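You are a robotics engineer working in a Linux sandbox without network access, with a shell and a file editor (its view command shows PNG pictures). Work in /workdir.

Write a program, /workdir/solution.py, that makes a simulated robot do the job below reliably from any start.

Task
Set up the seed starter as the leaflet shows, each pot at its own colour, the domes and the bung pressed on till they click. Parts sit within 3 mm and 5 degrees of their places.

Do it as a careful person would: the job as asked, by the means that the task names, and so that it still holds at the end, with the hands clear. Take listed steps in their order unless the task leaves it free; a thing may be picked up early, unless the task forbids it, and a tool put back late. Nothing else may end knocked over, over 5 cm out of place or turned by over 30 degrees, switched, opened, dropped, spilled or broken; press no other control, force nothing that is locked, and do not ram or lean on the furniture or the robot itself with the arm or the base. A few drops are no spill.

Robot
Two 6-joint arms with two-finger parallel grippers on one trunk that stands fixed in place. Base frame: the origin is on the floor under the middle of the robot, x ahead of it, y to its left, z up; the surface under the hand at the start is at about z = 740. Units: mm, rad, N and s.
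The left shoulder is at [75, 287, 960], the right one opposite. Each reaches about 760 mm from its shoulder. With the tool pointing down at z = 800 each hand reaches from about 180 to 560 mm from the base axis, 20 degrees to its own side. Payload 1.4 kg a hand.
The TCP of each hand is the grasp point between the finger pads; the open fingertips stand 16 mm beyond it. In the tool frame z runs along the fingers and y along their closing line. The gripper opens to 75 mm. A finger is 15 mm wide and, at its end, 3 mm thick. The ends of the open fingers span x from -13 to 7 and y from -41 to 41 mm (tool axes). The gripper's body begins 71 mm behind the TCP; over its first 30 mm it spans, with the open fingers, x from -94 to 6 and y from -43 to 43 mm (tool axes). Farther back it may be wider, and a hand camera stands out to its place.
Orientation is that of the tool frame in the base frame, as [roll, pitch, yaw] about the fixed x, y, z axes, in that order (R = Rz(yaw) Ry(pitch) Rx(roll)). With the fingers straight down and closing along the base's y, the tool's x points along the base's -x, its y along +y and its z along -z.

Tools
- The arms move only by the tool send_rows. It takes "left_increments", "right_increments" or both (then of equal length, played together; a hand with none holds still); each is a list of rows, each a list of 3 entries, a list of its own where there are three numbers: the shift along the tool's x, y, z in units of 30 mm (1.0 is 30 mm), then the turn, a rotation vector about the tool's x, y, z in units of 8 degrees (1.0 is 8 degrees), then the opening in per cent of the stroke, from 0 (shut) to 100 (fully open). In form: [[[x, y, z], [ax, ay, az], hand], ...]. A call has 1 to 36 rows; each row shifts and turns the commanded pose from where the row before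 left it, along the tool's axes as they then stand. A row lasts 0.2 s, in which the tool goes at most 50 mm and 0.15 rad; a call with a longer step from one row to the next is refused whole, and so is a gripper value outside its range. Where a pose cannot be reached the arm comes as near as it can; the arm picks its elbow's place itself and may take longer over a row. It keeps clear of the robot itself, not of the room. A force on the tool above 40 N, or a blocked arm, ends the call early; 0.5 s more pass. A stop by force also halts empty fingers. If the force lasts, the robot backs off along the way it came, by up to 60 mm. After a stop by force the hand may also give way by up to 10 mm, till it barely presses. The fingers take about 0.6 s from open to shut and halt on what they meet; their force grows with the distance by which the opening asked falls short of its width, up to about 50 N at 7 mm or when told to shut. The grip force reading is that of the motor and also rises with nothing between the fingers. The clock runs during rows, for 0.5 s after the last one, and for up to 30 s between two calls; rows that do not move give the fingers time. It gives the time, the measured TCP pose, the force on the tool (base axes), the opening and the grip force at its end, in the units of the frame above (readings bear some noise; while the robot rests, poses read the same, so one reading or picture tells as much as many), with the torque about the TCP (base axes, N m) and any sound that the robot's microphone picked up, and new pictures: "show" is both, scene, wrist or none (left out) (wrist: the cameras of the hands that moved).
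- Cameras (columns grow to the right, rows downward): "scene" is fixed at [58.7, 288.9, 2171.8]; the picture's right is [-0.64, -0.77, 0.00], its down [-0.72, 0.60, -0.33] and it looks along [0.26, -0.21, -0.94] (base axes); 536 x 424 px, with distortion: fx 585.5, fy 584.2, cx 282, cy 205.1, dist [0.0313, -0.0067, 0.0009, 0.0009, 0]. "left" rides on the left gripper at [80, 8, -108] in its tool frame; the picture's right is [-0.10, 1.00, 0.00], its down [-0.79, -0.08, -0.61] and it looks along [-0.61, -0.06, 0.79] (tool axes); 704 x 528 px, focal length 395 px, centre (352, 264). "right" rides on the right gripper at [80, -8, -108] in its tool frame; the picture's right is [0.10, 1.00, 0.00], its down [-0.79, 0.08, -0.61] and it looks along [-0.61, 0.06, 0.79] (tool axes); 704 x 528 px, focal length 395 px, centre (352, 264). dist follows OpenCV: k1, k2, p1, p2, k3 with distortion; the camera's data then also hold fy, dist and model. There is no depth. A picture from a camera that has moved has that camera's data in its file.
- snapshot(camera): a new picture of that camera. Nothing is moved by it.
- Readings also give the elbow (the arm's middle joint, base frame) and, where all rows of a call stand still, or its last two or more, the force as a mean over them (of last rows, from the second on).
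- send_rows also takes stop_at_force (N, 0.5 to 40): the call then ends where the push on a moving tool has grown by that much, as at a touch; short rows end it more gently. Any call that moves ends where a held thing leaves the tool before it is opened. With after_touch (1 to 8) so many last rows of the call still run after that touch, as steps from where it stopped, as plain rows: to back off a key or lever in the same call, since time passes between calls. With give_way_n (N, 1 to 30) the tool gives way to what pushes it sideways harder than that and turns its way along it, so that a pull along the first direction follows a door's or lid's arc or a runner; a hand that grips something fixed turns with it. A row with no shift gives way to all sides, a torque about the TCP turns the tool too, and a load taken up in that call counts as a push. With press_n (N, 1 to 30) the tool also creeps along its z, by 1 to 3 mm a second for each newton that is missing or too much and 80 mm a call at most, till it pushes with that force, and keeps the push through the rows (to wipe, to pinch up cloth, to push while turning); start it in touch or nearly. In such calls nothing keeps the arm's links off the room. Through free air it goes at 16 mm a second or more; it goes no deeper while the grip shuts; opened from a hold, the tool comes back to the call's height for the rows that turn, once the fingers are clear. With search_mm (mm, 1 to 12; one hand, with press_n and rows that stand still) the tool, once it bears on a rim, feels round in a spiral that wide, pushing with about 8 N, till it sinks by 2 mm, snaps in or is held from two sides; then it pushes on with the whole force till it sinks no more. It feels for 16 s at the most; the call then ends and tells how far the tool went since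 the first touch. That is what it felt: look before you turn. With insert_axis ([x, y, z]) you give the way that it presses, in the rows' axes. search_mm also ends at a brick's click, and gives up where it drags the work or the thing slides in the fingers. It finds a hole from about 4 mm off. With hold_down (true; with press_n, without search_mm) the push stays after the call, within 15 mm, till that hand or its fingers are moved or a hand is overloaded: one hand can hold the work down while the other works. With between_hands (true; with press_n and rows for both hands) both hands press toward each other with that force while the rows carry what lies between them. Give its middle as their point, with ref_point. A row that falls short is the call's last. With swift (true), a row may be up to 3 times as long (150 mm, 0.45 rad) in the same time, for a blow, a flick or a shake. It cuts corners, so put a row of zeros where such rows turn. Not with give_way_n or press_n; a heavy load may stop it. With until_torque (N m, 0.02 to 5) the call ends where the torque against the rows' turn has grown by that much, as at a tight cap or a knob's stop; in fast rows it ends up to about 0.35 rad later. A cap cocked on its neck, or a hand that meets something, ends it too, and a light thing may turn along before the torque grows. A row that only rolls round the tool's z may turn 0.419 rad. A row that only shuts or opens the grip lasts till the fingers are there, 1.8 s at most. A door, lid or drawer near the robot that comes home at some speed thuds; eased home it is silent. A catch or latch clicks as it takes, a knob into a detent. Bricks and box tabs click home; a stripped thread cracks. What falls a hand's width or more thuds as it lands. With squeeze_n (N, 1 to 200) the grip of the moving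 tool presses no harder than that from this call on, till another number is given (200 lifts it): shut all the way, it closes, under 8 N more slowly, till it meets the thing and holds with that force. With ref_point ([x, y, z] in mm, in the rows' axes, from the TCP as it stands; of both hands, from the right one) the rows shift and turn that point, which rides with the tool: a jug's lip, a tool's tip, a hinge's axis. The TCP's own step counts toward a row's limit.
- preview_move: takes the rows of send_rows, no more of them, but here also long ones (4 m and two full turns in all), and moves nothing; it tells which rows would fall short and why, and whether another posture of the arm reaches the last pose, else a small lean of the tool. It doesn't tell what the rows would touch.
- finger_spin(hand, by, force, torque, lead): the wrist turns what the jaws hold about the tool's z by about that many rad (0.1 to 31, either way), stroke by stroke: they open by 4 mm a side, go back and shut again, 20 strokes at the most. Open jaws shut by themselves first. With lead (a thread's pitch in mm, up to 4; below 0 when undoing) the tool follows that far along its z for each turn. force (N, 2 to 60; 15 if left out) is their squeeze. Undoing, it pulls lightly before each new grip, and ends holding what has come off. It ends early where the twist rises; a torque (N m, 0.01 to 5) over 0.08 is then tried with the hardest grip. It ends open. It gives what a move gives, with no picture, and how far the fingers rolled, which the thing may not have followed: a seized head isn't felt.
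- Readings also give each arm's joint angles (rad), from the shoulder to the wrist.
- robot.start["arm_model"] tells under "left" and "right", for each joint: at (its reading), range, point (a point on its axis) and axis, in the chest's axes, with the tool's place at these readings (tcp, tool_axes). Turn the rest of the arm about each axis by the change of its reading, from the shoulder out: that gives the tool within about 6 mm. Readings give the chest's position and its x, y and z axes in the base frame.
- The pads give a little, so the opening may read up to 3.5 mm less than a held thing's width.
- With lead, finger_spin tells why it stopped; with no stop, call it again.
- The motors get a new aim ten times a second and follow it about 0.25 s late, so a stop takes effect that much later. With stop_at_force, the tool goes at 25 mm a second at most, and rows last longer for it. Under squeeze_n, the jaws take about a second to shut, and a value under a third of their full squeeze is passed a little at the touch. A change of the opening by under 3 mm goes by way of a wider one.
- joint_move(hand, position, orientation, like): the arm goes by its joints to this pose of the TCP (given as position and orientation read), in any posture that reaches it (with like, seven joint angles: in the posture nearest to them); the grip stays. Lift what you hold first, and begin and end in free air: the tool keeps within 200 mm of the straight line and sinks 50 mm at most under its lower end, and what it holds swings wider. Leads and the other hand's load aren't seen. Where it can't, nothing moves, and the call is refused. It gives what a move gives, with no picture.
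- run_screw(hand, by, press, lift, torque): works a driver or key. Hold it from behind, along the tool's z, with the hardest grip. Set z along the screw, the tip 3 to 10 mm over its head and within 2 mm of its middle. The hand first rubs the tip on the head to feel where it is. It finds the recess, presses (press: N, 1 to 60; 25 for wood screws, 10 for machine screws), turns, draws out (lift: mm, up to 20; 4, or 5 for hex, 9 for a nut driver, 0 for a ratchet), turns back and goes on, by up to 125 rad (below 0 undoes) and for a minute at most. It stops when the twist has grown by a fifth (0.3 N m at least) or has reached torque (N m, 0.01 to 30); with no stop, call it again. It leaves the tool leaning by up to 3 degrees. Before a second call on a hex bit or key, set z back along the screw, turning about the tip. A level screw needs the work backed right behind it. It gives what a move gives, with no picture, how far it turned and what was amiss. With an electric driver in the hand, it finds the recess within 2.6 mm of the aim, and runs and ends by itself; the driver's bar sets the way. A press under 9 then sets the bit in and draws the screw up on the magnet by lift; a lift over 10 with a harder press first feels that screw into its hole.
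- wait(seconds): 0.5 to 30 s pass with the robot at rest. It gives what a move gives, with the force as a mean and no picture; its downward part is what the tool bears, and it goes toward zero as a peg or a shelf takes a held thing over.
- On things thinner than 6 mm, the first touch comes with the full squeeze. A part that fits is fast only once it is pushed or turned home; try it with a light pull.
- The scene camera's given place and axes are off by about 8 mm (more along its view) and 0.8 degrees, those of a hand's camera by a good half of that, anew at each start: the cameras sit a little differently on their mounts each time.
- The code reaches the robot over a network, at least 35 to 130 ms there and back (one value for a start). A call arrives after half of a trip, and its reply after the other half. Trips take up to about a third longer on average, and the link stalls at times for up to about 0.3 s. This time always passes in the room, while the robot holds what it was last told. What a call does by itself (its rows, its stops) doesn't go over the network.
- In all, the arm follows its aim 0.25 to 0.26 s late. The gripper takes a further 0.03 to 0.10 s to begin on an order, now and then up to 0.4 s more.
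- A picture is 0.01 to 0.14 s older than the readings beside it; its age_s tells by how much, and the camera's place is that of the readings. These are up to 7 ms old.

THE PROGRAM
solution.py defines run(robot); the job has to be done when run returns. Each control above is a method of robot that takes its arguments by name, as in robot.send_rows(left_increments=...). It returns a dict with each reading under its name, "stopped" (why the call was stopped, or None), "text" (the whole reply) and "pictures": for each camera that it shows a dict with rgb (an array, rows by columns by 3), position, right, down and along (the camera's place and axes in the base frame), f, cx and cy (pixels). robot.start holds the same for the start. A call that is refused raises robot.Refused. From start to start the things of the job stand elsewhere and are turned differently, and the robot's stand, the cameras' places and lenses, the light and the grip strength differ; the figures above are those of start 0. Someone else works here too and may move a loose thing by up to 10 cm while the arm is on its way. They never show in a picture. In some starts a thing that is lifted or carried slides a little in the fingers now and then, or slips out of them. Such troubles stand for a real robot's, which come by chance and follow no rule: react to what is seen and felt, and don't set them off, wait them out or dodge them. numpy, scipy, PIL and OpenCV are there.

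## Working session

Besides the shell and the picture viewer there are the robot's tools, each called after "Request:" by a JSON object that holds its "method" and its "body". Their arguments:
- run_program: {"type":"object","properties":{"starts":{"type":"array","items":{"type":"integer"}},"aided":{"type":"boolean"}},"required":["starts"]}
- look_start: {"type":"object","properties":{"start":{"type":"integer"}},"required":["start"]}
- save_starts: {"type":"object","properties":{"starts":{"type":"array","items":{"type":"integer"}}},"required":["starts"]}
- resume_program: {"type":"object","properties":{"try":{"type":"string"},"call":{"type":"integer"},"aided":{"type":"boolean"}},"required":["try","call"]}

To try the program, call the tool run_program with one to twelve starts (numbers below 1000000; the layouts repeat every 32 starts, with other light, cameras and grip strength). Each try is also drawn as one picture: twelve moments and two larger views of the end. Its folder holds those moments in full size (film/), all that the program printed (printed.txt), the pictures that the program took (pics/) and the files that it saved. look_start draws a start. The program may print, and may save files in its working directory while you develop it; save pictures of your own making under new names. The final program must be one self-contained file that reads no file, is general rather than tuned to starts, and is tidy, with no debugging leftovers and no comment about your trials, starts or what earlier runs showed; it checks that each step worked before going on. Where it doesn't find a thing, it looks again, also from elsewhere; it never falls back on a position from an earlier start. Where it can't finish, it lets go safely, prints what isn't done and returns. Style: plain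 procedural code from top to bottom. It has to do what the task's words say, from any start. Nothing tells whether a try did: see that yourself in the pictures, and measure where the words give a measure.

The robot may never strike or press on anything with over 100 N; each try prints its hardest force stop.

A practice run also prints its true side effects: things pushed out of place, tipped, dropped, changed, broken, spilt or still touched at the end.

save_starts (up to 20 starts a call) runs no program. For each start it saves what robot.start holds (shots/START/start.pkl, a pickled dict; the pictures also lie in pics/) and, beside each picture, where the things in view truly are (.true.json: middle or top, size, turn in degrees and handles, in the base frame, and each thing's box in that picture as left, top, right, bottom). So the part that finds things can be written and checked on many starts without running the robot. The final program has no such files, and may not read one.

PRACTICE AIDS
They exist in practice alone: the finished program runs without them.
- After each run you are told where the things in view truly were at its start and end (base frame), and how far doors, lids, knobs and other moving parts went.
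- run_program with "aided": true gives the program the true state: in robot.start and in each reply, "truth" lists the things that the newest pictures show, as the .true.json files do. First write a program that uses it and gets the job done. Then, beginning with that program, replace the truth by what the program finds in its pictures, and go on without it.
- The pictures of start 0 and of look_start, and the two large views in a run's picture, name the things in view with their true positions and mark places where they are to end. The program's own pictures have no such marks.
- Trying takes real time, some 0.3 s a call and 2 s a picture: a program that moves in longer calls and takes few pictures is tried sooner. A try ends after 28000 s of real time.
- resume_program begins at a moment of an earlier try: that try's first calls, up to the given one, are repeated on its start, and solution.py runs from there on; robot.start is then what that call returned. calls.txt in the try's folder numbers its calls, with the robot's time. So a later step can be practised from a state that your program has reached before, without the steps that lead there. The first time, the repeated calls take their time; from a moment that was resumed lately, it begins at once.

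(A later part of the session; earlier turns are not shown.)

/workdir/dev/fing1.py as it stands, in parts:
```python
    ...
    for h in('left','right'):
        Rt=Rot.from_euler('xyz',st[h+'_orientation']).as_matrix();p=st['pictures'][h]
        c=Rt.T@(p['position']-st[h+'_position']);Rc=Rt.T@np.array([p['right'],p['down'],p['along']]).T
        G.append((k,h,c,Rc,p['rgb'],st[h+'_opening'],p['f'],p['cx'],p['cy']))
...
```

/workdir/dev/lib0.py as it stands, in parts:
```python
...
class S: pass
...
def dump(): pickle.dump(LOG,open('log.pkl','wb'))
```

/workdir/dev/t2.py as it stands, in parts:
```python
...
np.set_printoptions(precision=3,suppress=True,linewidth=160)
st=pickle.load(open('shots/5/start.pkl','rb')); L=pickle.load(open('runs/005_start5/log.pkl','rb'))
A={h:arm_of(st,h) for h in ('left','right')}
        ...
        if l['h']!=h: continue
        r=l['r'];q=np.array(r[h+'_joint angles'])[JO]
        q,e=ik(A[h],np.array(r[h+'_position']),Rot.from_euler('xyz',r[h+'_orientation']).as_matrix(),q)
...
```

View /workdir/dev/m.png

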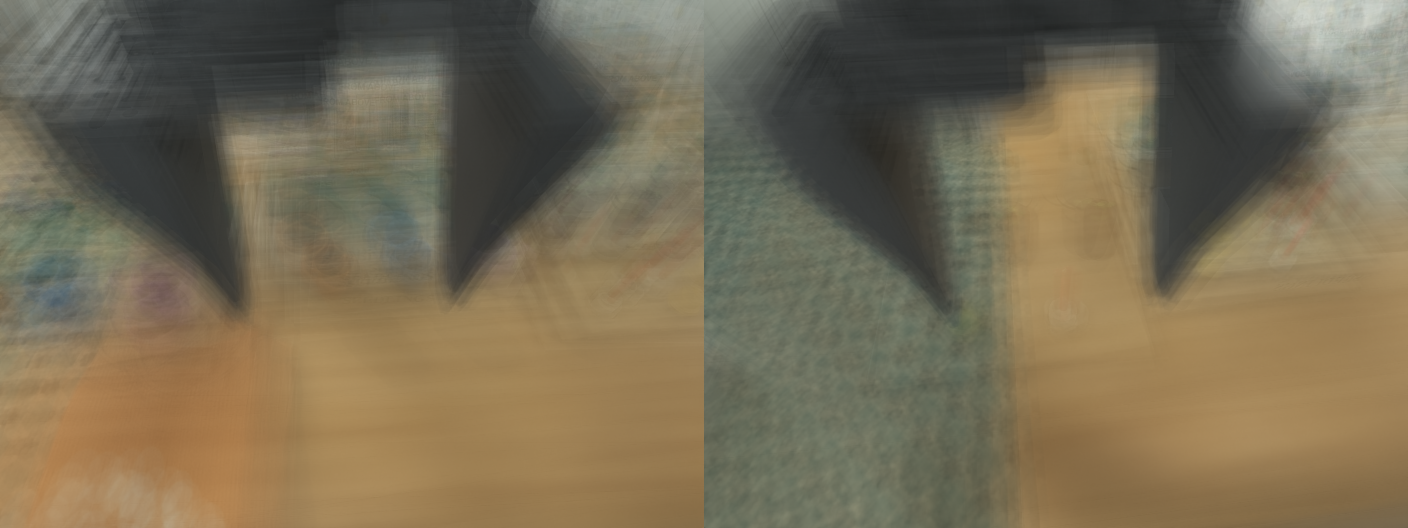

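```bash
cd /workdir; cat > dev/fing2.py <<'E'
import numpy as np, pickle, json, cv2, glob, sys
from scipy.spatial.transform import Rotation as Rot
from scipy.optimize import least_squares
from scipy.ndimage import map_coordinates
from scipy.sparse import lil_matrix
np.set_printoptions(precision=2,suppress=True,linewidth=150)
RC=np.array([[-0.0975, 0.9952, 0.0003], [-0.7869, -0.077, -0.6122], [-0.6093, -0.0598, 0.7907]]).T
u,_,vt=np.linalg.svd(RC);RC=u@vt;C0=np.array([80,8,-108.])
V=[] # (mount id, image mirrored to left, opening)
ids={}
def add(key,h,rgb,o):
    im=rgb if h=='left' else np.roll(rgb[:,::-1],0,1)
    V.append((ids.setdefault(key,len(ids)),cv2.GaussianBlur(im.astype(np.float32),(0,0),.6),o))
for k in range(32):
    st=pickle.load(open(f'shots/{k}/start.pkl','rb'))
    for h in('left','right'): add((k,h),h,st['pictures'][h]['rgb'],75.)
F=sorted(glob.glob('runs/006_start5/pics/*.png'))[3:13]
for f,o in zip(F,[75,56.2,37.8,19.1,0]*2):
    h='left' if 'left' in f else 'right'; add((5,h),h,cv2.imread(f)[...,::-1],o)
# outward y; A is +y
PA=np.array([[6.5,27,-57],[6.5,23,-43],[6.5,5,-5],[6.5,2,16],[6.5,0,16],[-6,0,16],[-45,1.5,-27]],float)
def proj(X,m):
    R=RC@Rot.from_rotvec(m[3:]).as_matrix(); Y=(X-C0-m[:3])@R
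    return Y[:,:2]/Y[:,2:]*394.9+[351.5,263.5]
T=[np.linspace(.2,.8,5),np.linspace(.1,.9,14),np.linspace(.1,.92,9),np.array([.5]),np.linspace(.25,.8,4),np.linspace(.05,.9,14)]
def samples(P,o):
    X=[];D=[]
    for s in(1,-1):
        Q=P*[1,s,1]+[0,s*o/2,0]
        for i,t in enumerate(T):
            X.append(Q[i]+t[:,None]*(Q[i+1]-Q[i]));D.append(np.tile(s*(Q[i+1]-Q[i]),(len(t),1)))
    return np.vstack(X),np.vstack(D)
def meas(im,P,o,m,W):
    X,D=samples(P,o);x=proj(X,m);t=proj(X+D*.01,m)-x;t/=np.linalg.norm(t,axis=1)[:,None];n=np.c_[-t[:,1],t[:,0]]
    s=np.arange(-W-3,W+3.01,.5);pts=x[:,None]+s[None,:,None]*n[:,None]
    g=map_coordinates(im[...,1],[pts[...,1],pts[...,0]],order=1,mode='nearest')
    d=g[:,4:]-g[:,:-4];sc=d/(g[:,:-4]+30);ss=s[2:-2]
    i=np.clip((sc*(abs(ss)<=W)).argmax(1),3,len(ss)-4);r=np.arange(len(i))
    i=np.clip(i-2+np.stack([d[r,i+k] for k in range(-2,3)],1).argmax(1),1,len(ss)-2)
    a,b,c=d[r,i-1],d[r,i],d[r,i+1];off=np.clip((a-c)/(2*(a-2*b+c)-1e-6),-1,1)
    ok=(b>20)&(x[:,0]>5)&(x[:,0]<698)
    if o<30: ok&=np.tile(np.concatenate([np.full(len(t),k<4) for k,t in enumerate(T)]),2)
    return x+(ss[i]+off*.5)[:,None]*n,n,ok,sc
M=np.zeros((len(ids),6))
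X,D=samples(PA,75);x=proj(X,M[0]);t=proj(X+D*.01,M[0])-x;print(x[[0,20,28,40]],t[[0,20,28,40]])
for it,W in enumerate([22,12,8,5,3,2,2]):
    Z=[meas(im,PA,o,M[i],W) for i,im,o in V]
    def res(z):
        P=z[:PA.size].reshape(-1,3);m=z[PA.size:].reshape(-1,6);out=[]
        for (i,im,o),(y,n,ok,_) in zip(V,Z):
            e=((proj(samples(P,o)[0],m[i])-y)*n).sum(1)*ok/.5;k=max(W/3,1);out.append(np.sign(e)*k*np.sqrt(np.log1p((e/k)**2)))
        out.append((m/[2.5,2.5,2.5,.005,.005,.005]).ravel());out.append(((P-PA)/(3 if it else .01)).ravel())
        return np.concatenate(out)
    n=len(X);S=lil_matrix((len(V)*n+M.size+PA.size,PA.size+M.size))
    for j,(i,_,_) in enumerate(V): S[j*n:j*n+n,:PA.size]=1;S[j*n:j*n+n,PA.size+6*i:PA.size+6*i+6]=1
    for j in range(M.size): S[len(V)*n+j,PA.size+j]=1
    for j in range(PA.size): S[len(V)*n+M.size+j,j]=1
    r=least_squares(res,np.r_[PA.ravel(),M.ravel()],jac_sparsity=S,x_scale=np.r_[np.ones(PA.size),np.tile([1,1,1,.005,.005,.005],len(M))],max_nfev=12)
    PA=r.x[:PA.size].reshape(-1,3);M=r.x[PA.size:].reshape(-1,6)
    e=r.fun[:len(V)*n];print(W,np.median(abs(e[e!=0]))*.5,M.mean(0),M.std(0)*[1,1,1,57,57,57])
print(PA.round(1).tolist()); print(M[ids[5,'left']],M[ids[5,'right']],abs(M).max(0))
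e=e.reshape(len(V),n);print((np.median(e,0)*.5).round(1));print(np.median(abs(e),1).round(1))
pickle.dump((ids,M),open('dev/mounts.pkl','wb'))
E
time python3 dev/fing2.py
```

```text
[[645.9  360.43]
 [478.19 231.21]
 [456.66 206.3 ]
 [462.88 314.1 ]] [[-0.58 -0.52]
 [-0.26 -0.35]
 [-0.06  0.  ]
 [ 0.23  1.6 ]]
22 0.7758486583372024 [ 2.47 -0.51  3.17 -0.02 -0.    0.  ] [3.33 2.34 5.66 1.1  0.92 0.59]
12 0.26406836387189453 [ 0.05 -0.23  0.32 -0.   -0.01  0.  ] [3.74 2.35 5.26 0.49 0.35 0.46]
8 0.2390610534837924 [-0.19  0.63  0.45 -0.   -0.01  0.  ] [3.88 2.36 5.23 0.44 0.37 0.41]
5 0.1346872034618868 [ 0.07 -0.91 -0.05 -0.   -0.    0.  ] [3.93 2.45 5.05 0.28 0.21 0.28]
3 0.10809642624430425 [ 0.02 -0.96 -0.   -0.   -0.    0.  ] [3.94 2.48 5.1  0.27 0.2  0.27]
2 0.10420531280546046 [ 0.   -0.94  0.   -0.   -0.    0.  ] [3.95 2.55 5.08 0.27 0.19 0.27]
2 0.10416416221180676 [-0.03 -0.93 -0.01 -0.   -0.    0.  ] [3.95 2.54 5.1  0.27 0.18 0.27]
[[26.2, 11.2, -98.5], [6.3, 22.6, -48.1], [5.8, 7.5, -10.8], [5.8, 2.8, 15.6], [5.3, 0.4, 17.8], [-7.5, -0.3, 14.7], [-54.1, 2.3, -38.3]]
[-0.66 -2.97 -3.75 -0.01 -0.01 -0.01] [ 2.63  0.79 -1.71 -0.   -0.   -0.  ] [ 9.55  7.44 11.76  0.01  0.01  0.01]
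[ 0.   0.   0.   0.   0.   0.  -0.   0.   0.   0.  -0.   0.   0.   0.   0.   0.   0.   0.   0.  -0.  -0.   0.  -0.   0.   0.   0.   0.   0.   0.
 -0.   0.   0.   0.1  0.6  0.3  0.  -0.2 -0.2 -0.2 -0.1 -0.1 -0.   0.   0.   0.1  0.   0.   0.   0.   0.   0.  -0.8  0.   0.   0.   0.   0.   0.
  0.   0.   0.   0.  -0.   0.   0.  -0.   0.   0.   0.   0.  -0.   0.   0.   0.   0.   0.   0.1 -0.  -0.1  0.   0.6  0.5  0.1 -0.2 -0.2 -0.1 -0.1
 -0.1  0.   0.   0.   0.   0.   0.1]
[0.1 0.1 0.2 0.2 0.1 0.1 0.  0.1 0.1 0.  0.1 0.1 0.1 0.2 0.2 0.1 0.1 0.1 0.1 0.2 0.1 0.2 0.1 0.2 0.1 0.2 0.1 0.1 0.1 0.1 0.1 0.1 0.2 0.2 0.2 0.1 0.1
 0.1 0.  0.1 0.1 0.2 0.1 0.2 0.1 0.1 0.1 0.1 0.1 0.2 0.1 0.1 0.1 0.2 0.1 0.1 0.1 0.1 0.2 0.2 0.1 0.1 0.1 0.1 0.1 0.5 0.5 0.  1.2 0.1 0.4 0.6 0.  0.5]
real	0m42.981s
user	0m40.814s
sys	0m0.571s
```

```bash
cd /workdir; cat > src/10_geom.py <<'E'
import cv2
import numpy as np
from scipy.spatial import ConvexHull
from scipy.spatial.transform import Rotation

# ---------------------------------------------------------------- poses

UP = np.array([0.0, 0.0, 1.0])


def turn(vector):
    return Rotation.from_rotvec(vector).as_matrix()


def turn_of(matrix):
    return Rotation.from_matrix(matrix).as_rotvec()


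def pose(position=(0, 0, 0), axes=np.eye(3)):
    result = np.eye(4)
    result[:3, :3], result[:3, 3] = axes, position
    return result


def upright(position, yaw=0.0):
    return pose(position, turn(UP * yaw))


def carry(frame, points):
    return np.asarray(points, float) @ frame[:3, :3].T + frame[:3, 3]


def shifted(frame, shift):
    return pose(frame[:3, 3] + shift, frame[:3, :3])


def twisted(frame, twist, pivot):
    """The frame turned about a pivot by twist[3:] and shifted by twist[:3]."""
    axes = turn(twist[3:])
    return pose(pivot + axes @ (frame[:3, 3] - pivot) + twist[:3], axes @ frame[:3, :3])


def yaw_of(frame):
    return np.arctan2(frame[1, 0] - frame[0, 1], frame[0, 0] + frame[1, 1])


def lean_of(frame):
    return np.degrees(np.arccos(np.clip(frame[2, 2], -1, 1)))


def unit(vectors):
    return vectors / (np.linalg.norm(vectors, axis=-1, keepdims=True) + 1e-12)


def soft_step(x):
    return 0.5 + 0.5 * np.tanh(x)


inv = np.linalg.inv
norm = np.linalg.norm

# ---------------------------------------------------------------- shapes


def rim(radius, z, half, at):
    """Points and outward normals round a circle, or along the sides of a rounded rectangle."""
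    if not any(half):
        angle = np.linspace(0, 2 * np.pi, max(24, int(radius * 2.6)), endpoint=False)
        out = np.c_[np.cos(angle), np.sin(angle), 0 * angle]
        return out * radius + [*at, z], out
    points, normals = [], []
    for axis in (0, 1):
        count = max(2, int(half[1 - axis] / 2))
        for side in (-1, 1):
            line = np.zeros((count, 3))
            line[:, axis] = side * (half[axis] + radius)
            line[:, 1 - axis] = half[1 - axis] * (2 * np.arange(count) + 1 - count) / count
            points.append(line + [*at, z])
            normals.append(np.tile(np.eye(3)[axis] * side, (count, 1)))
    return np.vstack(points), np.vstack(normals)


def hull(points):
    planes = ConvexHull(points).equations
    centre = (points.min(0) + points.max(0)) / 2
    return {"planes": planes[np.unique(planes.round(3), axis=0, return_index=True)[1]],
            "centre": centre, "reach": norm(points - centre, axis=1).max()}


def solid(colour, profile, half=(0, 0), at=(0, 0), clear=False):
    """A convex body: a (radius, z) profile swept round an axis or round a rectangle."""
    profile = np.array(profile, float)
    step = unit(np.diff(profile, axis=0))
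    slopes = np.vstack([[0, -1], np.c_[step[:, 1], -step[:, 0]], [0, 1]])
    points, across, below, above = [], [], [], []
    for i, (radius, z) in enumerate(profile):
        ring, out = rim(radius, z, half, at)
        points.append(ring)
        across.append(out)
        below.append(out * slopes[i, 0] + UP * slopes[i, 1])
        above.append(out * slopes[i + 1, 0] + UP * slopes[i + 1, 1])
    angle = (np.arange(16) + 0.5) * np.pi / 8
    out = np.c_[np.cos(angle), np.sin(angle)]
    corners = np.vstack([np.c_[np.sign(out) * half + out * r + at, np.full(16, z)] for r, z in profile])
    return {"colour": colour, "profile": profile, "slopes": slopes, "half": half, "at": at, "clear": clear,
            "points": np.vstack(points), "along": np.cross(UP, np.vstack(across)),
            "below": np.vstack(below), "above": np.vstack(above), **hull(corners)}


def mark(colour, radius, z, side, half=(0, 0), at=(0, 0), halves=(True, True), sunk=False):
    """An edge within a thing's outline, on its near or far half or both. The colour lies on the
    given side of it: "out" from the axis, "in" towards it, "below" or "above"."""
    points, out = rim(radius, z, half, at)
    away = {"out": -out, "in": out, "below": 0 * out + UP, "above": 0 * out - UP}[side]
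    return {"colour": colour, "points": points, "along": np.cross(UP, out), "out": out, "away": away,
            "halves": halves, "sunk": sunk}


def solid_outline(body, eye):
    """Points of a body's outline as seen from the eye, with its direction and outward normal there."""
    to_eye = eye - body["points"]
    edge = (to_eye * body["below"]).sum(1) * (to_eye * body["above"]).sum(1) < 0
    points, along = [body["points"][edge]], [body["along"][edge]]
    away = [unit(body["below"][edge] + body["above"][edge])]
    signs = [(1, 1), (1, -1), (-1, 1), (-1, -1)] if any(body["half"]) else [(0, 0)]
    for (r0, z0), (r1, z1), (nr, nz) in zip(body["profile"], body["profile"][1:], body["slopes"][1:]):
        count = max(1, int(np.hypot(r1 - r0, z1 - z0) / 2.5))
        part = (np.arange(count) + 0.5)[:, None] / count
        for sign in signs:
            centre = np.multiply(sign, body["half"]) + body["at"]
            offset = eye[:2] - centre
            cosine = (r0 - nz * (eye[2] - z0) / nr) / (norm(offset) + 1e-9)
            for side in (-1, 1) if abs(cosine) < 1 else ():
                angle = np.arctan2(offset[1], offset[0]) + side * np.arccos(cosine)
                out = np.array([np.cos(angle), np.sin(angle), 0])
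                if (out[:2] * sign >= 0).all():
                    line = out * (r1 - r0) + UP * (z1 - z0)
                    points.append(np.r_[centre, z0] + out * r0 + part * line)
                    along.append(np.tile(unit(line), (count, 1)))
                    away.append(np.tile(out * nr + UP * nz, (count, 1)))
    return np.vstack(points), np.vstack(along), np.vstack(away)


def mark_outline(edge, eye):
    facing = (unit(eye - edge["points"]) * edge["out"]).sum(1)
    if all(edge["halves"]):
        keep = np.ones(len(facing), bool)
    else:
        keep = facing > 0.15 if edge["halves"][0] else facing < -0.15
    return edge["points"][keep], edge["along"][keep], edge["away"][keep]


def ray_hits(body, eye, points):
    """Where the rays from the eye enter a body: 0 is the eye, 1 the point, infinity a miss."""
    rays = points - eye
    to_centre = body["centre"] - eye
    near = to_centre @ to_centre - (unit(rays) @ to_centre) ** 2 < body["reach"] ** 2
    result = np.full(len(points), np.inf)
    if near.any():
        slope = rays[near] @ body["planes"][:, :3].T
        cross = -(body["planes"][:, :3] @ eye + body["planes"][:, 3]) / np.where(slope == 0, 1e-9, slope)
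        enter = np.where(slope < 0, cross, -np.inf).max(1)
        leave = np.where(slope >= 0, cross, np.inf).min(1)
        result[near] = np.where((enter < leave) & (leave > 0), enter, np.inf)
    return result

E
cat > src/20_vision.py <<'E'

# ---------------------------------------------------------------- pictures

WOOD_TINT = np.array([0.19, -0.38])


def tint(rgb):
    """Red and blue against green, and brightness, all as logarithms."""
    logs = np.log(np.maximum(rgb, 0) + 8)
    return logs[..., 0] - logs[..., 1], logs[..., 2] - logs[..., 1], logs[..., 1]


def make_view(picture):
    """A picture made ready for measuring, with the camera's pose as the robot reads it."""
    rgb = np.asarray(picture["rgb"]).astype(np.float32)
    focal = np.array([picture["f"], picture.get("fy", picture["f"])])
    centre = np.array([picture["cx"], picture["cy"]]) - 0.5
    if picture.get("dist") is not None:
        lens = np.array([[focal[0], 0, centre[0]], [0, focal[1], centre[1]], [0, 0, 1]])
        rgb = cv2.undistort(rgb, lens, np.asarray(picture["dist"], float))
    rgb = cv2.GaussianBlur(rgb, (0, 0), 0.6)
    red, blue, light = tint(rgb[::4, ::4])
    wood = (red > 0.06) & (red < 0.4) & (blue < -0.22) & (blue > -0.65)
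    cast = np.zeros(2)
    if wood.mean() > 0.1:
        cast = np.clip([np.median(red[wood]), np.median(blue[wood])] - WOOD_TINT, -0.06, 0.06)
    axes = Rotation.from_matrix(np.column_stack([picture["right"], picture["down"], picture["along"]]))
    return {"rgb": rgb, "focal": focal, "centre": centre, "cast": cast, "maps": {}, "hand": None,
            "light": np.percentile(light, 75), "camera": pose(picture["position"], axes.as_matrix())}


def likeness(colour, rgb, view):
    """How much these pixels look like a colour, from 0 to 1."""
    red, blue, light = tint(rgb)
    red, blue, light = red - view["cast"][0], blue - view["cast"][1], light - view["light"]
    tests = {"green": (-0.15 - red, 0.12 - blue, blue + 0.65),
             "blue": (-0.08 - red, blue - 0.1),
             "purple": (red - 0.06, blue - 0.08),
             "orange": (red - 0.37, -0.55 - blue),
             "red": (red - 0.42, blue + 0.55, 0.12 - blue),
             "yellow": (0.27 - red, red + 0.15, -0.62 - blue),
             "brown": ((-0.42 - light) / 3, red + 0.06, 0.36 - red, blue + 0.4, 0.12 - blue),
             "pale": (blue - red + 0.36, red + 0.2, 0.2 - blue, (light + 1) / 3),
             "teal": (-0.01 - red, red + 0.25, 0.1 - blue),
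             "black": ((-0.3 - light) / 3, 0.2 - red)}[colour]
    return np.prod([soft_step(test / 0.07) for test in tests], axis=0)


def contrast(colour, inner, outer, view):
    """How much two rows of pixels look like the inside and the outside of an edge of that colour."""
    if colour in ("light", "shade"):
        step = (tint(inner)[2] - tint(outer)[2]) * (1 if colour == "light" else -1)
        return np.clip(step / 0.2, 0, 1)
    return np.clip(1.5 * (likeness(colour, inner, view) - likeness(colour, outer, view)), 0, 1)


def project(view, points):
    local = carry(inv(view["camera"]), points)
    depth = np.maximum(local[..., 2], 1.0)
    return local[..., :2] / depth[..., None] * view["focal"] + view["centre"], depth


def sample(image, pixels):
    pixels = np.asarray(pixels, np.float32)
    return cv2.remap(image, pixels[..., 0], pixels[..., 1], cv2.INTER_LINEAR, borderMode=cv2.BORDER_REPLICATE)


def in_picture(view, pixels, margin=4):
    return ((pixels > margin) & (pixels < np.array(view["rgb"].shape[1::-1]) - 1 - margin)).all(-1)


def outline(view, thing, others):
    """The visible edges of a thing: points, their colours and their outward normals in the picture."""
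    eye = carry(inv(thing["pose"]), view["camera"][:3, 3])
    opaque = [body for body in thing["shape"] if "planes" in body and not body["clear"]]
    pieces = []
    for part in thing["shape"]:
        if part["colour"] is None:
            continue
        if "planes" in part:
            points, along, away = solid_outline(part, eye)
            probe, limit = points + 0.8 * away, np.inf
        else:
            points, along, away = mark_outline(part, eye)
            probe, limit = points + unit(eye - points), -np.inf if part["sunk"] else 1
        keep = np.ones(len(points), bool)
        for body in opaque:
            if body is not part:
                keep &= ray_hits(body, eye, probe) >= limit
        pieces.append((points[keep], along[keep], away[keep], np.full(keep.sum(), part["colour"], "U6")))
    points, along, away, colours = (np.concatenate(column) for column in zip(*pieces))
    points, axes = carry(thing["pose"], points), thing["pose"][:3, :3]
    pixels, depth = project(view, points)
    tangent = project(view, points + along @ axes.T)[0] - pixels
    normals = unit(tangent[:, ::-1] * [1, -1])
    outward = ((project(view, points + away @ axes.T)[0] - pixels) * normals).sum(1)
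    keep = in_picture(view, pixels) & (depth > 25) & (abs(outward) * depth > 0.12 * view["focal"][0])
    for other in others:
        if other is not thing and keep.any():
            back = inv(other["pose"])
            eye, local = carry(back, view["camera"][:3, 3]), carry(back, points)
            for body in other["shape"]:
                if "planes" in body and not body["clear"]:
                    keep &= ray_hits(body, eye, local) > 1 - 2.0 / depth
    return {"points": points[keep], "colours": colours[keep], "pixels": pixels[keep],
            "normals": (normals * np.sign(outward)[:, None])[keep],
            "weight": np.minimum(norm(tangent, axis=1)[keep] * 2.5 / 4, 1)}


def find_edges(view, edges, reach):
    """For each outline point the offset in pixels to the best edge of its colour, and that edge's strength."""
    if not len(edges["points"]):
        return np.zeros(0), np.zeros(0)
    steps = np.arange(-reach - 2.5, reach + 2.6, 0.5)
    rgb = sample(view["rgb"], edges["pixels"][:, None] + steps[:, None] * edges["normals"][:, None])
    slope = norm(rgb[:, 2:] - rgb[:, :-2], axis=2)[:, 3:-3]
    before, middle, after = slope[:, :-2], slope[:, 1:-1], slope[:, 2:]
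    score = np.zeros(middle.shape)
    for colour in set(edges["colours"]):
        rows = edges["colours"] == colour
        score[rows] = contrast(colour, rgb[rows, 1:-9], rgb[rows, 9:-1], view)
    score *= (middle >= before) & (middle > after)
    score *= middle / (middle + 8)
    steps = steps[5:-5]
    best = np.arange(len(score)), (score * (1 - 0.5 * (steps / reach) ** 2)).argmax(1)
    fine = (after[best] - before[best]) / (2 * (2 * middle[best] - before[best] - after[best]) + 1e-6)
    return steps[best[1]] + 0.5 * np.clip(fine, -0.5, 0.5), score[best]


def edge_slopes(view, edges, pivot):
    """Pixels that each edge point moves along its normal for a twist of the thing about the pivot."""
    local = carry(inv(view["camera"]), edges["points"])
    scaled = edges["normals"] * view["focal"] / local[:, 2:]
    push = np.c_[scaled, -(scaled * local[:, :2]).sum(1) / local[:, 2]] @ view["camera"][:3, :3].T
    return np.c_[push, np.cross(edges["points"] - pivot, push)]

E
cat > dev/shapes_p.py <<'E'
PAR=dict(p_rb=21,p_rt=23.5,p_f0=30.5,p_f1=34.5,p_rf=28.5,p_rn=25,p_ri=22,
 b_rp=10.5,b_f0=9,b_f1=12.5,b_rf=15.5,b_rk=12,b_h=26,
 f_r=12.5,f_h=18,f_rs=4,f_top=78,
 d_r=28,d_rh=3,d_rb=27.5,d_sh=44,d_top=50,d_rk=8,d_h=64,d_ri=26,
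 c_rb=17.5,c_rt=20.5,c_h=56,
 k_t=5,k_hx=-8,k_y1=96,k_y2=32,k_y3=-34,k_r=24,k_sx=20,k_sy=-105,k_sr=6,k_fx=-25,k_fy=-105,k_fr=11.5,k_rx=48,k_rw=4,k_ry=32,k_rl=95,k_w=56,k_l=131,k_h=28,
 t_r=3,t_ix=57,t_iy=132,t_w=63,t_l=138,t_gx=20,t_gy=-105,t_gr=14,t_gz=20,t_go=17,t_iz=56,t_rb=3)
def shapes(P):
    g=type('g',(),P); S={}
    for c in('purple','orange','blue'):
        S[c]=[solid(c,[(g.p_rb-1,0),(g.p_rb,1),(g.p_rt,g.p_f0)]),solid(c,[(g.p_rf,g.p_f0),(g.p_rf,g.p_f1)]),solid(c,[(g.p_rn,g.p_f1),(g.p_rn,47),(g.p_rn-1,48)]),mark('light',g.p_ri,48,'out')]
    S['bung']=[solid('yellow',[(g.b_rp-1.2,0),(g.b_rp,1.5),(g.b_rp,g.b_f0)]),solid('yellow',[(g.b_rf,g.b_f0),(g.b_rf,g.b_f1)]),solid('yellow',[(g.b_rk,g.b_f1),(g.b_rk,g.b_h-1),(g.b_rk-1,g.b_h)])]
    S['float']=[solid('pale',[(g.f_r,6),(g.f_r,g.f_h-1.5),(g.f_r-1.5,g.f_h)]),solid('red',[(g.f_rs,g.f_h),(g.f_rs,g.f_top-3),(1.5,g.f_top)])]
    S['dome']=[solid('teal',[(g.d_rb,g.d_rh),(g.d_rb,g.d_sh),(g.d_rb-5,g.d_top)],clear=True),solid('green',[(g.d_rk,g.d_top),(g.d_rk,g.d_h-1),(g.d_rk-1,g.d_h)]),
        mark('shade',g.d_r,0,'above',halves=(1,0)),mark('shade',g.d_r,g.d_rh,'below',halves=(1,0)),mark('shade',g.d_ri,0,'above',halves=(0,1)),mark('shade',g.d_r,g.d_rh,'below',halves=(0,1))]
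    S['block']=[solid('brown',[(g.c_rb-1.5,0),(g.c_rb,1.5),(g.c_rt,g.c_h-1),(g.c_rt-1,g.c_h)])]
    S['deck']=[solid('green',[(.3,0),(.3,g.k_t)],(g.k_w-.3,g.k_l-.3)),solid('shade',[(.3,g.k_t),(.3,g.k_h)],(g.k_rw-.3,g.k_rl-.3),(g.k_rx,g.k_ry))]
    for at,r in(((g.k_hx,g.k_y1),g.k_r),((g.k_hx,g.k_y2),g.k_r),((g.k_hx,g.k_y3),g.k_r),((g.k_sx,g.k_sy),g.k_sr),((g.k_fx,g.k_fy),g.k_fr)):
        S['deck']+=[mark('green',r,g.k_t,'out',at=at,halves=(1,0)),mark('green',r,0,'out',at=at,halves=(0,1),sunk=True)]
    r=g.t_r;k=1-.7071;rb=g.t_rb
    S['trough']=[solid('pale',[(3-rb,0),(3-rb*k,rb*k),(3,rb),(3,56-r),(3-r*k,56-r*k),(3-r,56)],(g.t_w-3,g.t_l-3)),mark('light',.3,g.t_iz,'out',(g.t_ix-.3,g.t_iy-.3))]
    S['ring']=[mark('light',g.t_gr,g.t_gz,'out',at=(g.t_gx,g.t_gy))]
    return S
E
cat > src/15_grip.py <<'E'

# The edges of the open finger on the tool's +y side, from its back round the tip and up its pad.
FINGER_EDGE = np.array([[6.3, 22.6, -48.1], [5.8, 7.5, -10.8], [5.8, 2.8, 15.6], [5.3, 0.4, 17.8],
                        [-7.5, -0.3, 14.7], [-54.1, 2.3, -38.3]])


def gripper_shape(opening):
    """The fingers and the gripper's body, a little too large, as they hide things from a camera."""
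    tip = [[7, -1, 18.5], [7, 3.6, 18.5], [-8.5, -1, 16], [-8.5, 3.6, 16]]
    waist = [[7, -0.5, -10], [7, 8.5, -10], [-32, -0.5, -10], [-32, 8.5, -10]]
    root = [[7, 1, -57], [7, 29, -57], [-74, 1, -57], [-74, 29, -57], [7, 25, -46]]
    width = max(opening / 2 + 30, 50)
    body = [[x, y, z] for x in (-94, 8) for y in (-width, width) for z in (-180, -55)]
    pieces = [np.array(body, float)]
    for side in (-1, 1):
        pieces += [(np.array(piece) + [0, opening / 2, 0]) * [1, side, 1] for piece in (tip + waist, waist + root)]
    return [{"clear": False, **hull(piece)} for piece in pieces]

E
cat > dev/vis.py <<'E'
import pickle,json,glob,sys,os
for f in sorted(glob.glob('/workdir/src/[12]*.py')): exec(compile(open(f).read(),f,'exec'))
np.set_printoptions(precision=2,suppress=True,linewidth=170)
def load_pic(f):
    p=json.load(open(f[:-4]+'.json')); p['rgb']=cv2.imread(f)[...,::-1]; return p
def draw(view,things,others=None,sc=1.,reach=3):
    im=cv2.resize(np.clip(view['rgb'],0,255).astype(np.uint8)[...,::-1],None,fx=sc,fy=sc,interpolation=cv2.INTER_CUBIC).copy()
    for t in things:
        e=outline(view,t,others or things); d,s=find_edges(view,e,reach)
        for p,dd,ss in zip(e['pixels'],d,s):
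            c=(0,0,255) if ss<.15 else (0,255,0) if abs(dd)<1 else (0,255,255)
            cv2.circle(im,tuple(((p+.5)*sc*16-8).astype(int).tolist()),16,c,-1,cv2.LINE_AA,4)
    return im
def mosaic(ims,cols,out='/workdir/dev/m.png'):
    ims=list(ims)
    while len(ims)%cols: ims.append(ims[0]*0)
    cv2.imwrite(out,np.vstack([np.hstack(ims[i:i+cols]) for i in range(0,len(ims),cols)]))
E
cat > dev/cal1.py <<'E'
exec(open('/workdir/dev/vis.py').read()); exec(open('/workdir/dev/shapes_p.py').read())
ids,M=pickle.load(open('dev/mounts.pkl','rb'))
RC=np.array([[-0.0975, 0.9952, 0.0003], [-0.7869, -0.077, -0.6122], [-0.6093, -0.0598, 0.7907]]).T
def mount(k,h):
    m=M[ids[k,h]]; T=pose(np.array([80,8,-108.])+m[:3],Rotation.from_matrix(RC).as_matrix()@turn(m[3:]))
    if h=='right': T=np.diag([1,-1,1,1.])@T@np.diag([-1,1,1,1.])
    return T
TR=[('trough',552,67,740,-2),('float',450,-185,748,0),('deck',592,369,748,0),('purple',468,279,748,0),('orange',468,459,748,0),('blue',468,369,748,0),('bung',450,-275,748,0)]+[('block',535,y,748,0) for y in(-145,-230,-315)]+[('dome',623,y,748,0) for y in(-145,-230,-315)]
S=shapes(PAR)
things=[dict(name=n,shape=S[n],pose=upright((x,y,z),np.radians(a))) for n,x,y,z,a in TR]
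L=[l for l in pickle.load(open('runs/005_start5/log.pkl','rb')) if l['tag']!='id' and l['r'].get('pictures')]
V=[]
for l in L:
    h=l['h'];r=l['r'];v=make_view(r['pictures'][h]);v['read']=pose(r[h+'_position'],Rotation.from_euler('xyz',r[h+'_orientation']).as_matrix())
    v['mount']=mount(5,h);v['camera']=v['read']@v['mount'];v['h']=h;v['q']=np.array(r[h+'_joint angles'])[[0,1,3,4,5,6]];V.append(v)
GS=gripper_shape(75)
def occ(v): return things+[dict(shape=GS,pose=v['camera']@inv(v['mount']))]
def coarse(v):
    E=[outline(v,t,occ(v)) for t in things]
    px=np.vstack([e['pixels'] for e in E]);n=np.vstack([e['normals'] for e in E]);col=np.concatenate([e['colours'] for e in E]);w=np.concatenate([e['weight'] for e in E])
    best=(-1,)
    g=np.stack(np.meshgrid(np.arange(-60,61,3),np.arange(-60,61,3)),-1).reshape(-1,2)
    maps={c:cv2.GaussianBlur(likeness(c,v['rgb'],v).astype(np.float32),(0,0),1.5) for c in set(col)-{'light','shade'}}
    for roll in np.radians(np.arange(-6,7,1.5)):
        R=turn(UP*roll)[:2,:2];p=(px-v['centre'])@R.T+v['centre'];sc=0
        for c in maps:
            m=col==c;P=p[m][None]+g[:,None]
            sc=sc+np.maximum(sample(maps[c],P-4*n[m])-sample(maps[c],P+4*n[m]),0)@w[m]
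        if sc.max()>best[0]: best=(sc.max(),roll,g[sc.argmax()])
    _,roll,s=best
    v['camera']=v['camera']@pose(axes=turn([s[1]/395,-s[0]/395,-roll]))
def camfit(v,reaches):
    for reach in reaches:
        tool=v['camera']@inv(v['mount']);piv=tool[:3,3];A=np.diag(1/np.array([8,8,8,.1,.1,.1])**2);b=-A@np.r_[piv-v['read'][:3,3],0,0,0]
        for t in things:
            e=outline(v,t,occ(v));d,s=find_edges(v,e,reach);J=-edge_slopes(v,e,piv);w=s*e['weight']/(1+(d/(reach/2))**2)
            A=A+J.T@(J*w[:,None]);b=b+J.T@(w*d)
        v['camera']=twisted(v['camera'],np.linalg.solve(A,b),piv)
if __name__=='__main__':
  for i,v in enumerate(V):
    coarse(v);camfit(v,[14,12,10,8,6,5,4,3,3])
    tool=v['camera']@inv(v['mount'])
    print(i,v['h'],v['q'],(tool-v['read'])[:3,3].round(1),np.degrees(turn_of(v['read'][:3,:3].T@tool[:3,:3])).round(1))
  pickle.dump([v['camera'] for v in V],open('dev/cams.pkl','wb'))
  mosaic([draw(V[i],things,occ(V[i]),1.2)[::-1,::-1] for i in (1,9,23,27)],2)
E
time python3 dev/cal1.py
```

```text
0 left [0.61 0.67 1.02 1.34 1.57 0.09] [ 2.7  6.9 -2.3] [-2.   3.4  6.4]
1 left [0.52 0.92 0.85 1.2  1.59 0.15] [ 0.7  4.3 -7.9] [-2.1  2.4  6.8]
2 left [0.38 0.92 0.99 1.1  1.63 0.37] [-1.9  6.5 -4.4] [-2.6  3.   6.8]
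3 left [ 0.41  0.96  0.85  1.14  1.41 -0.79] [ 3.8  7.6 -3.2] [1.5 3.7 5.5]
4 left [0.12 0.68 1.25 1.09 1.57 0.1 ] [-2.   0.9 -0.9] [-1.4  3.4  6.6]
5 left [-0.13  0.75  1.09  1.15  1.56 -0.12] [-1.1 -1.9  0.6] [-0.3  3.5  6.4]
6 left [-0.12  0.95  1.    1.02  1.56 -0.04] [-2.1 -1.  -0.4] [-0.5  3.6  6.3]
7 left [ 0.01  0.84  1.16  1.    1.5  -0.5 ] [ 0.5  3.3 -0.7] [0.9 4.1 5.9]
8 left [-0.22  0.84  1.16  0.96  1.66  0.46] [-4.1 -5.9 -1.7] [-2.2  3.   6.5]
9 left [-0.14  0.74  1.35  1.05  1.58 -0.13] [0.2 0.1 2. ] [-0.5  3.6  6.1]
10 left [-0.14  0.74  1.19  1.38  1.59 -0.13] [ 0.8 -0.4  3.8] [-0.2  2.8  6. ]
11 left [-0.15  0.6   1.62  0.78  1.55 -0.14] [-1.9 -1.9 -0.3] [-0.3  3.5  6.4]
12 left [-0.2   0.17  2.28  0.19  1.48 -0.17] [-1.7 -2.8 -5.5] [-0.2  3.4  6.2]
13 left [-0.25  0.12  2.67 -0.41  1.4  -0.18] [ 0.  -2.5 -9.2] [0.1 3.2 5.9]
14 left [-0.26  0.29  2.77 -0.84  1.38 -0.16] [  1.4  -2.9 -10. ] [-0.1  3.6  5.8]
15 left [-0.01  0.29  2.85 -0.9   1.56 -0.  ] [ -0.8   2.3 -10.7] [-1.1  3.7  6.6]
16 left [-0.09  0.07  2.07  0.64  1.55 -0.09] [-2.6 -1.  -2.3] [-0.6  3.3  6.4]
17 left [ 0.28  0.2   1.93  0.66  1.54 -0.06] [ 0.4  5.8 -2.9] [-1.1  3.7  6.2]
18 left [ 0.62  0.45  2.22 -0.4   1.77  0.17] [  4.4  11.9 -13. ] [-1.7  3.6  7.2]
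19 left [ 0.29  0.19  1.84  0.78  1.56 -0.05] [-0.1  3.6 -2.6] [-1.3  3.8  6.4]
20 right [-0.    0.23  1.68  1.23  1.57  0.  ] [ 0.5 -2.2  2.1] [ 1.8  1.  -2.4]
21 right [0.17 0.57 1.26 1.21 1.57 0.01] [ 0.2 -1.8  1.6] [ 2.1  0.9 -2.2]
22 right [ 0.16  0.71  1.19  1.07  1.57 -0.01] [-0.5  0.8  0.9] [ 2.   1.1 -2.6]
23 right [ 0.14  0.77  1.15  0.84  1.56 -0.02] [-0.6  1.5 -0.3] [ 1.9  1.5 -2.5]
24 right [ 0.13  0.81  1.15  0.67  1.55 -0.04] [-0.9  2.3 -1.2] [ 2.   1.8 -2.4]
25 right [0.21 0.8  1.13 1.03 1.74 0.71] [-0.5 -1.5 -0.4] [ 2.4 -0.3 -2.5]
26 right [0.17 0.69 1.32 1.14 1.58 0.17] [1.1 0.2 0.7] [ 2.3  0.6 -2.6]
27 right [0.18 0.36 1.91 0.55 1.58 0.02] [ 0.1 -2.4 -0.1] [ 2.2  1.3 -2.3]
28 right [ 0.2   0.07  2.45 -0.06  1.59  0.02] [-0.4 -2.5 -2.3] [ 1.9  1.2 -2.3]
29 right [ 0.23  0.28  2.81 -0.88  1.61  0.04] [ 0.7 -2.8 -1.6] [ 1.9  1.3 -2.3]
30 right [ 0.36  0.32  2.74 -0.84  1.71  0.11] [ 1.3 -3.7 -1.3] [ 1.9  1.2 -2.5]
31 right [ 0.05  0.36  2.81 -0.96  1.55 -0.02] [-0.1  0.1 -1.9] [ 1.3  1.4 -2.1]
32 right [ 0.05 -0.14  2.73 -0.36  1.54 -0.02] [-0.7  0.  -3.4] [ 1.7  1.2 -2.3]
33 right [ 0.04  0.21  2.23 -0.1   1.54 -0.03] [-1.1  1.3 -2.5] [ 1.6  1.3 -2.3]
34 right [-0.04  0.5   1.89 -0.06  1.54 -0.03] [-1.9  3.2 -2.8] [ 1.5  1.2 -2.3]
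35 right [ 0.23  0.47  1.55  0.76  1.55 -0.04] [ 0.1 -2.1 -0.3] [ 1.9  1.3 -2.3]
36 right [ 0.46  0.86  1.03  0.79  1.56 -0.01] [ 1.3 -3.7 -1.2] [ 2.2  1.4 -2.4]
37 right [0.5  0.9  0.93 1.03 1.57 0.02] [ 1.8 -3.3 -0.7] [ 2.3  1.3 -2.4]
38 right [0.61 0.92 0.89 0.78 1.57 0.01] [ 1.3 -3.8 -3.2] [ 2.5  1.4 -2.4]
39 right [0.75 0.92 1.02 0.36 1.57 0.01] [ 3.1 -3.2 -7. ] [ 2.4  1.5 -2.6]
real	0m37.401s
user	0m33.765s
sys	0m8.417s
```

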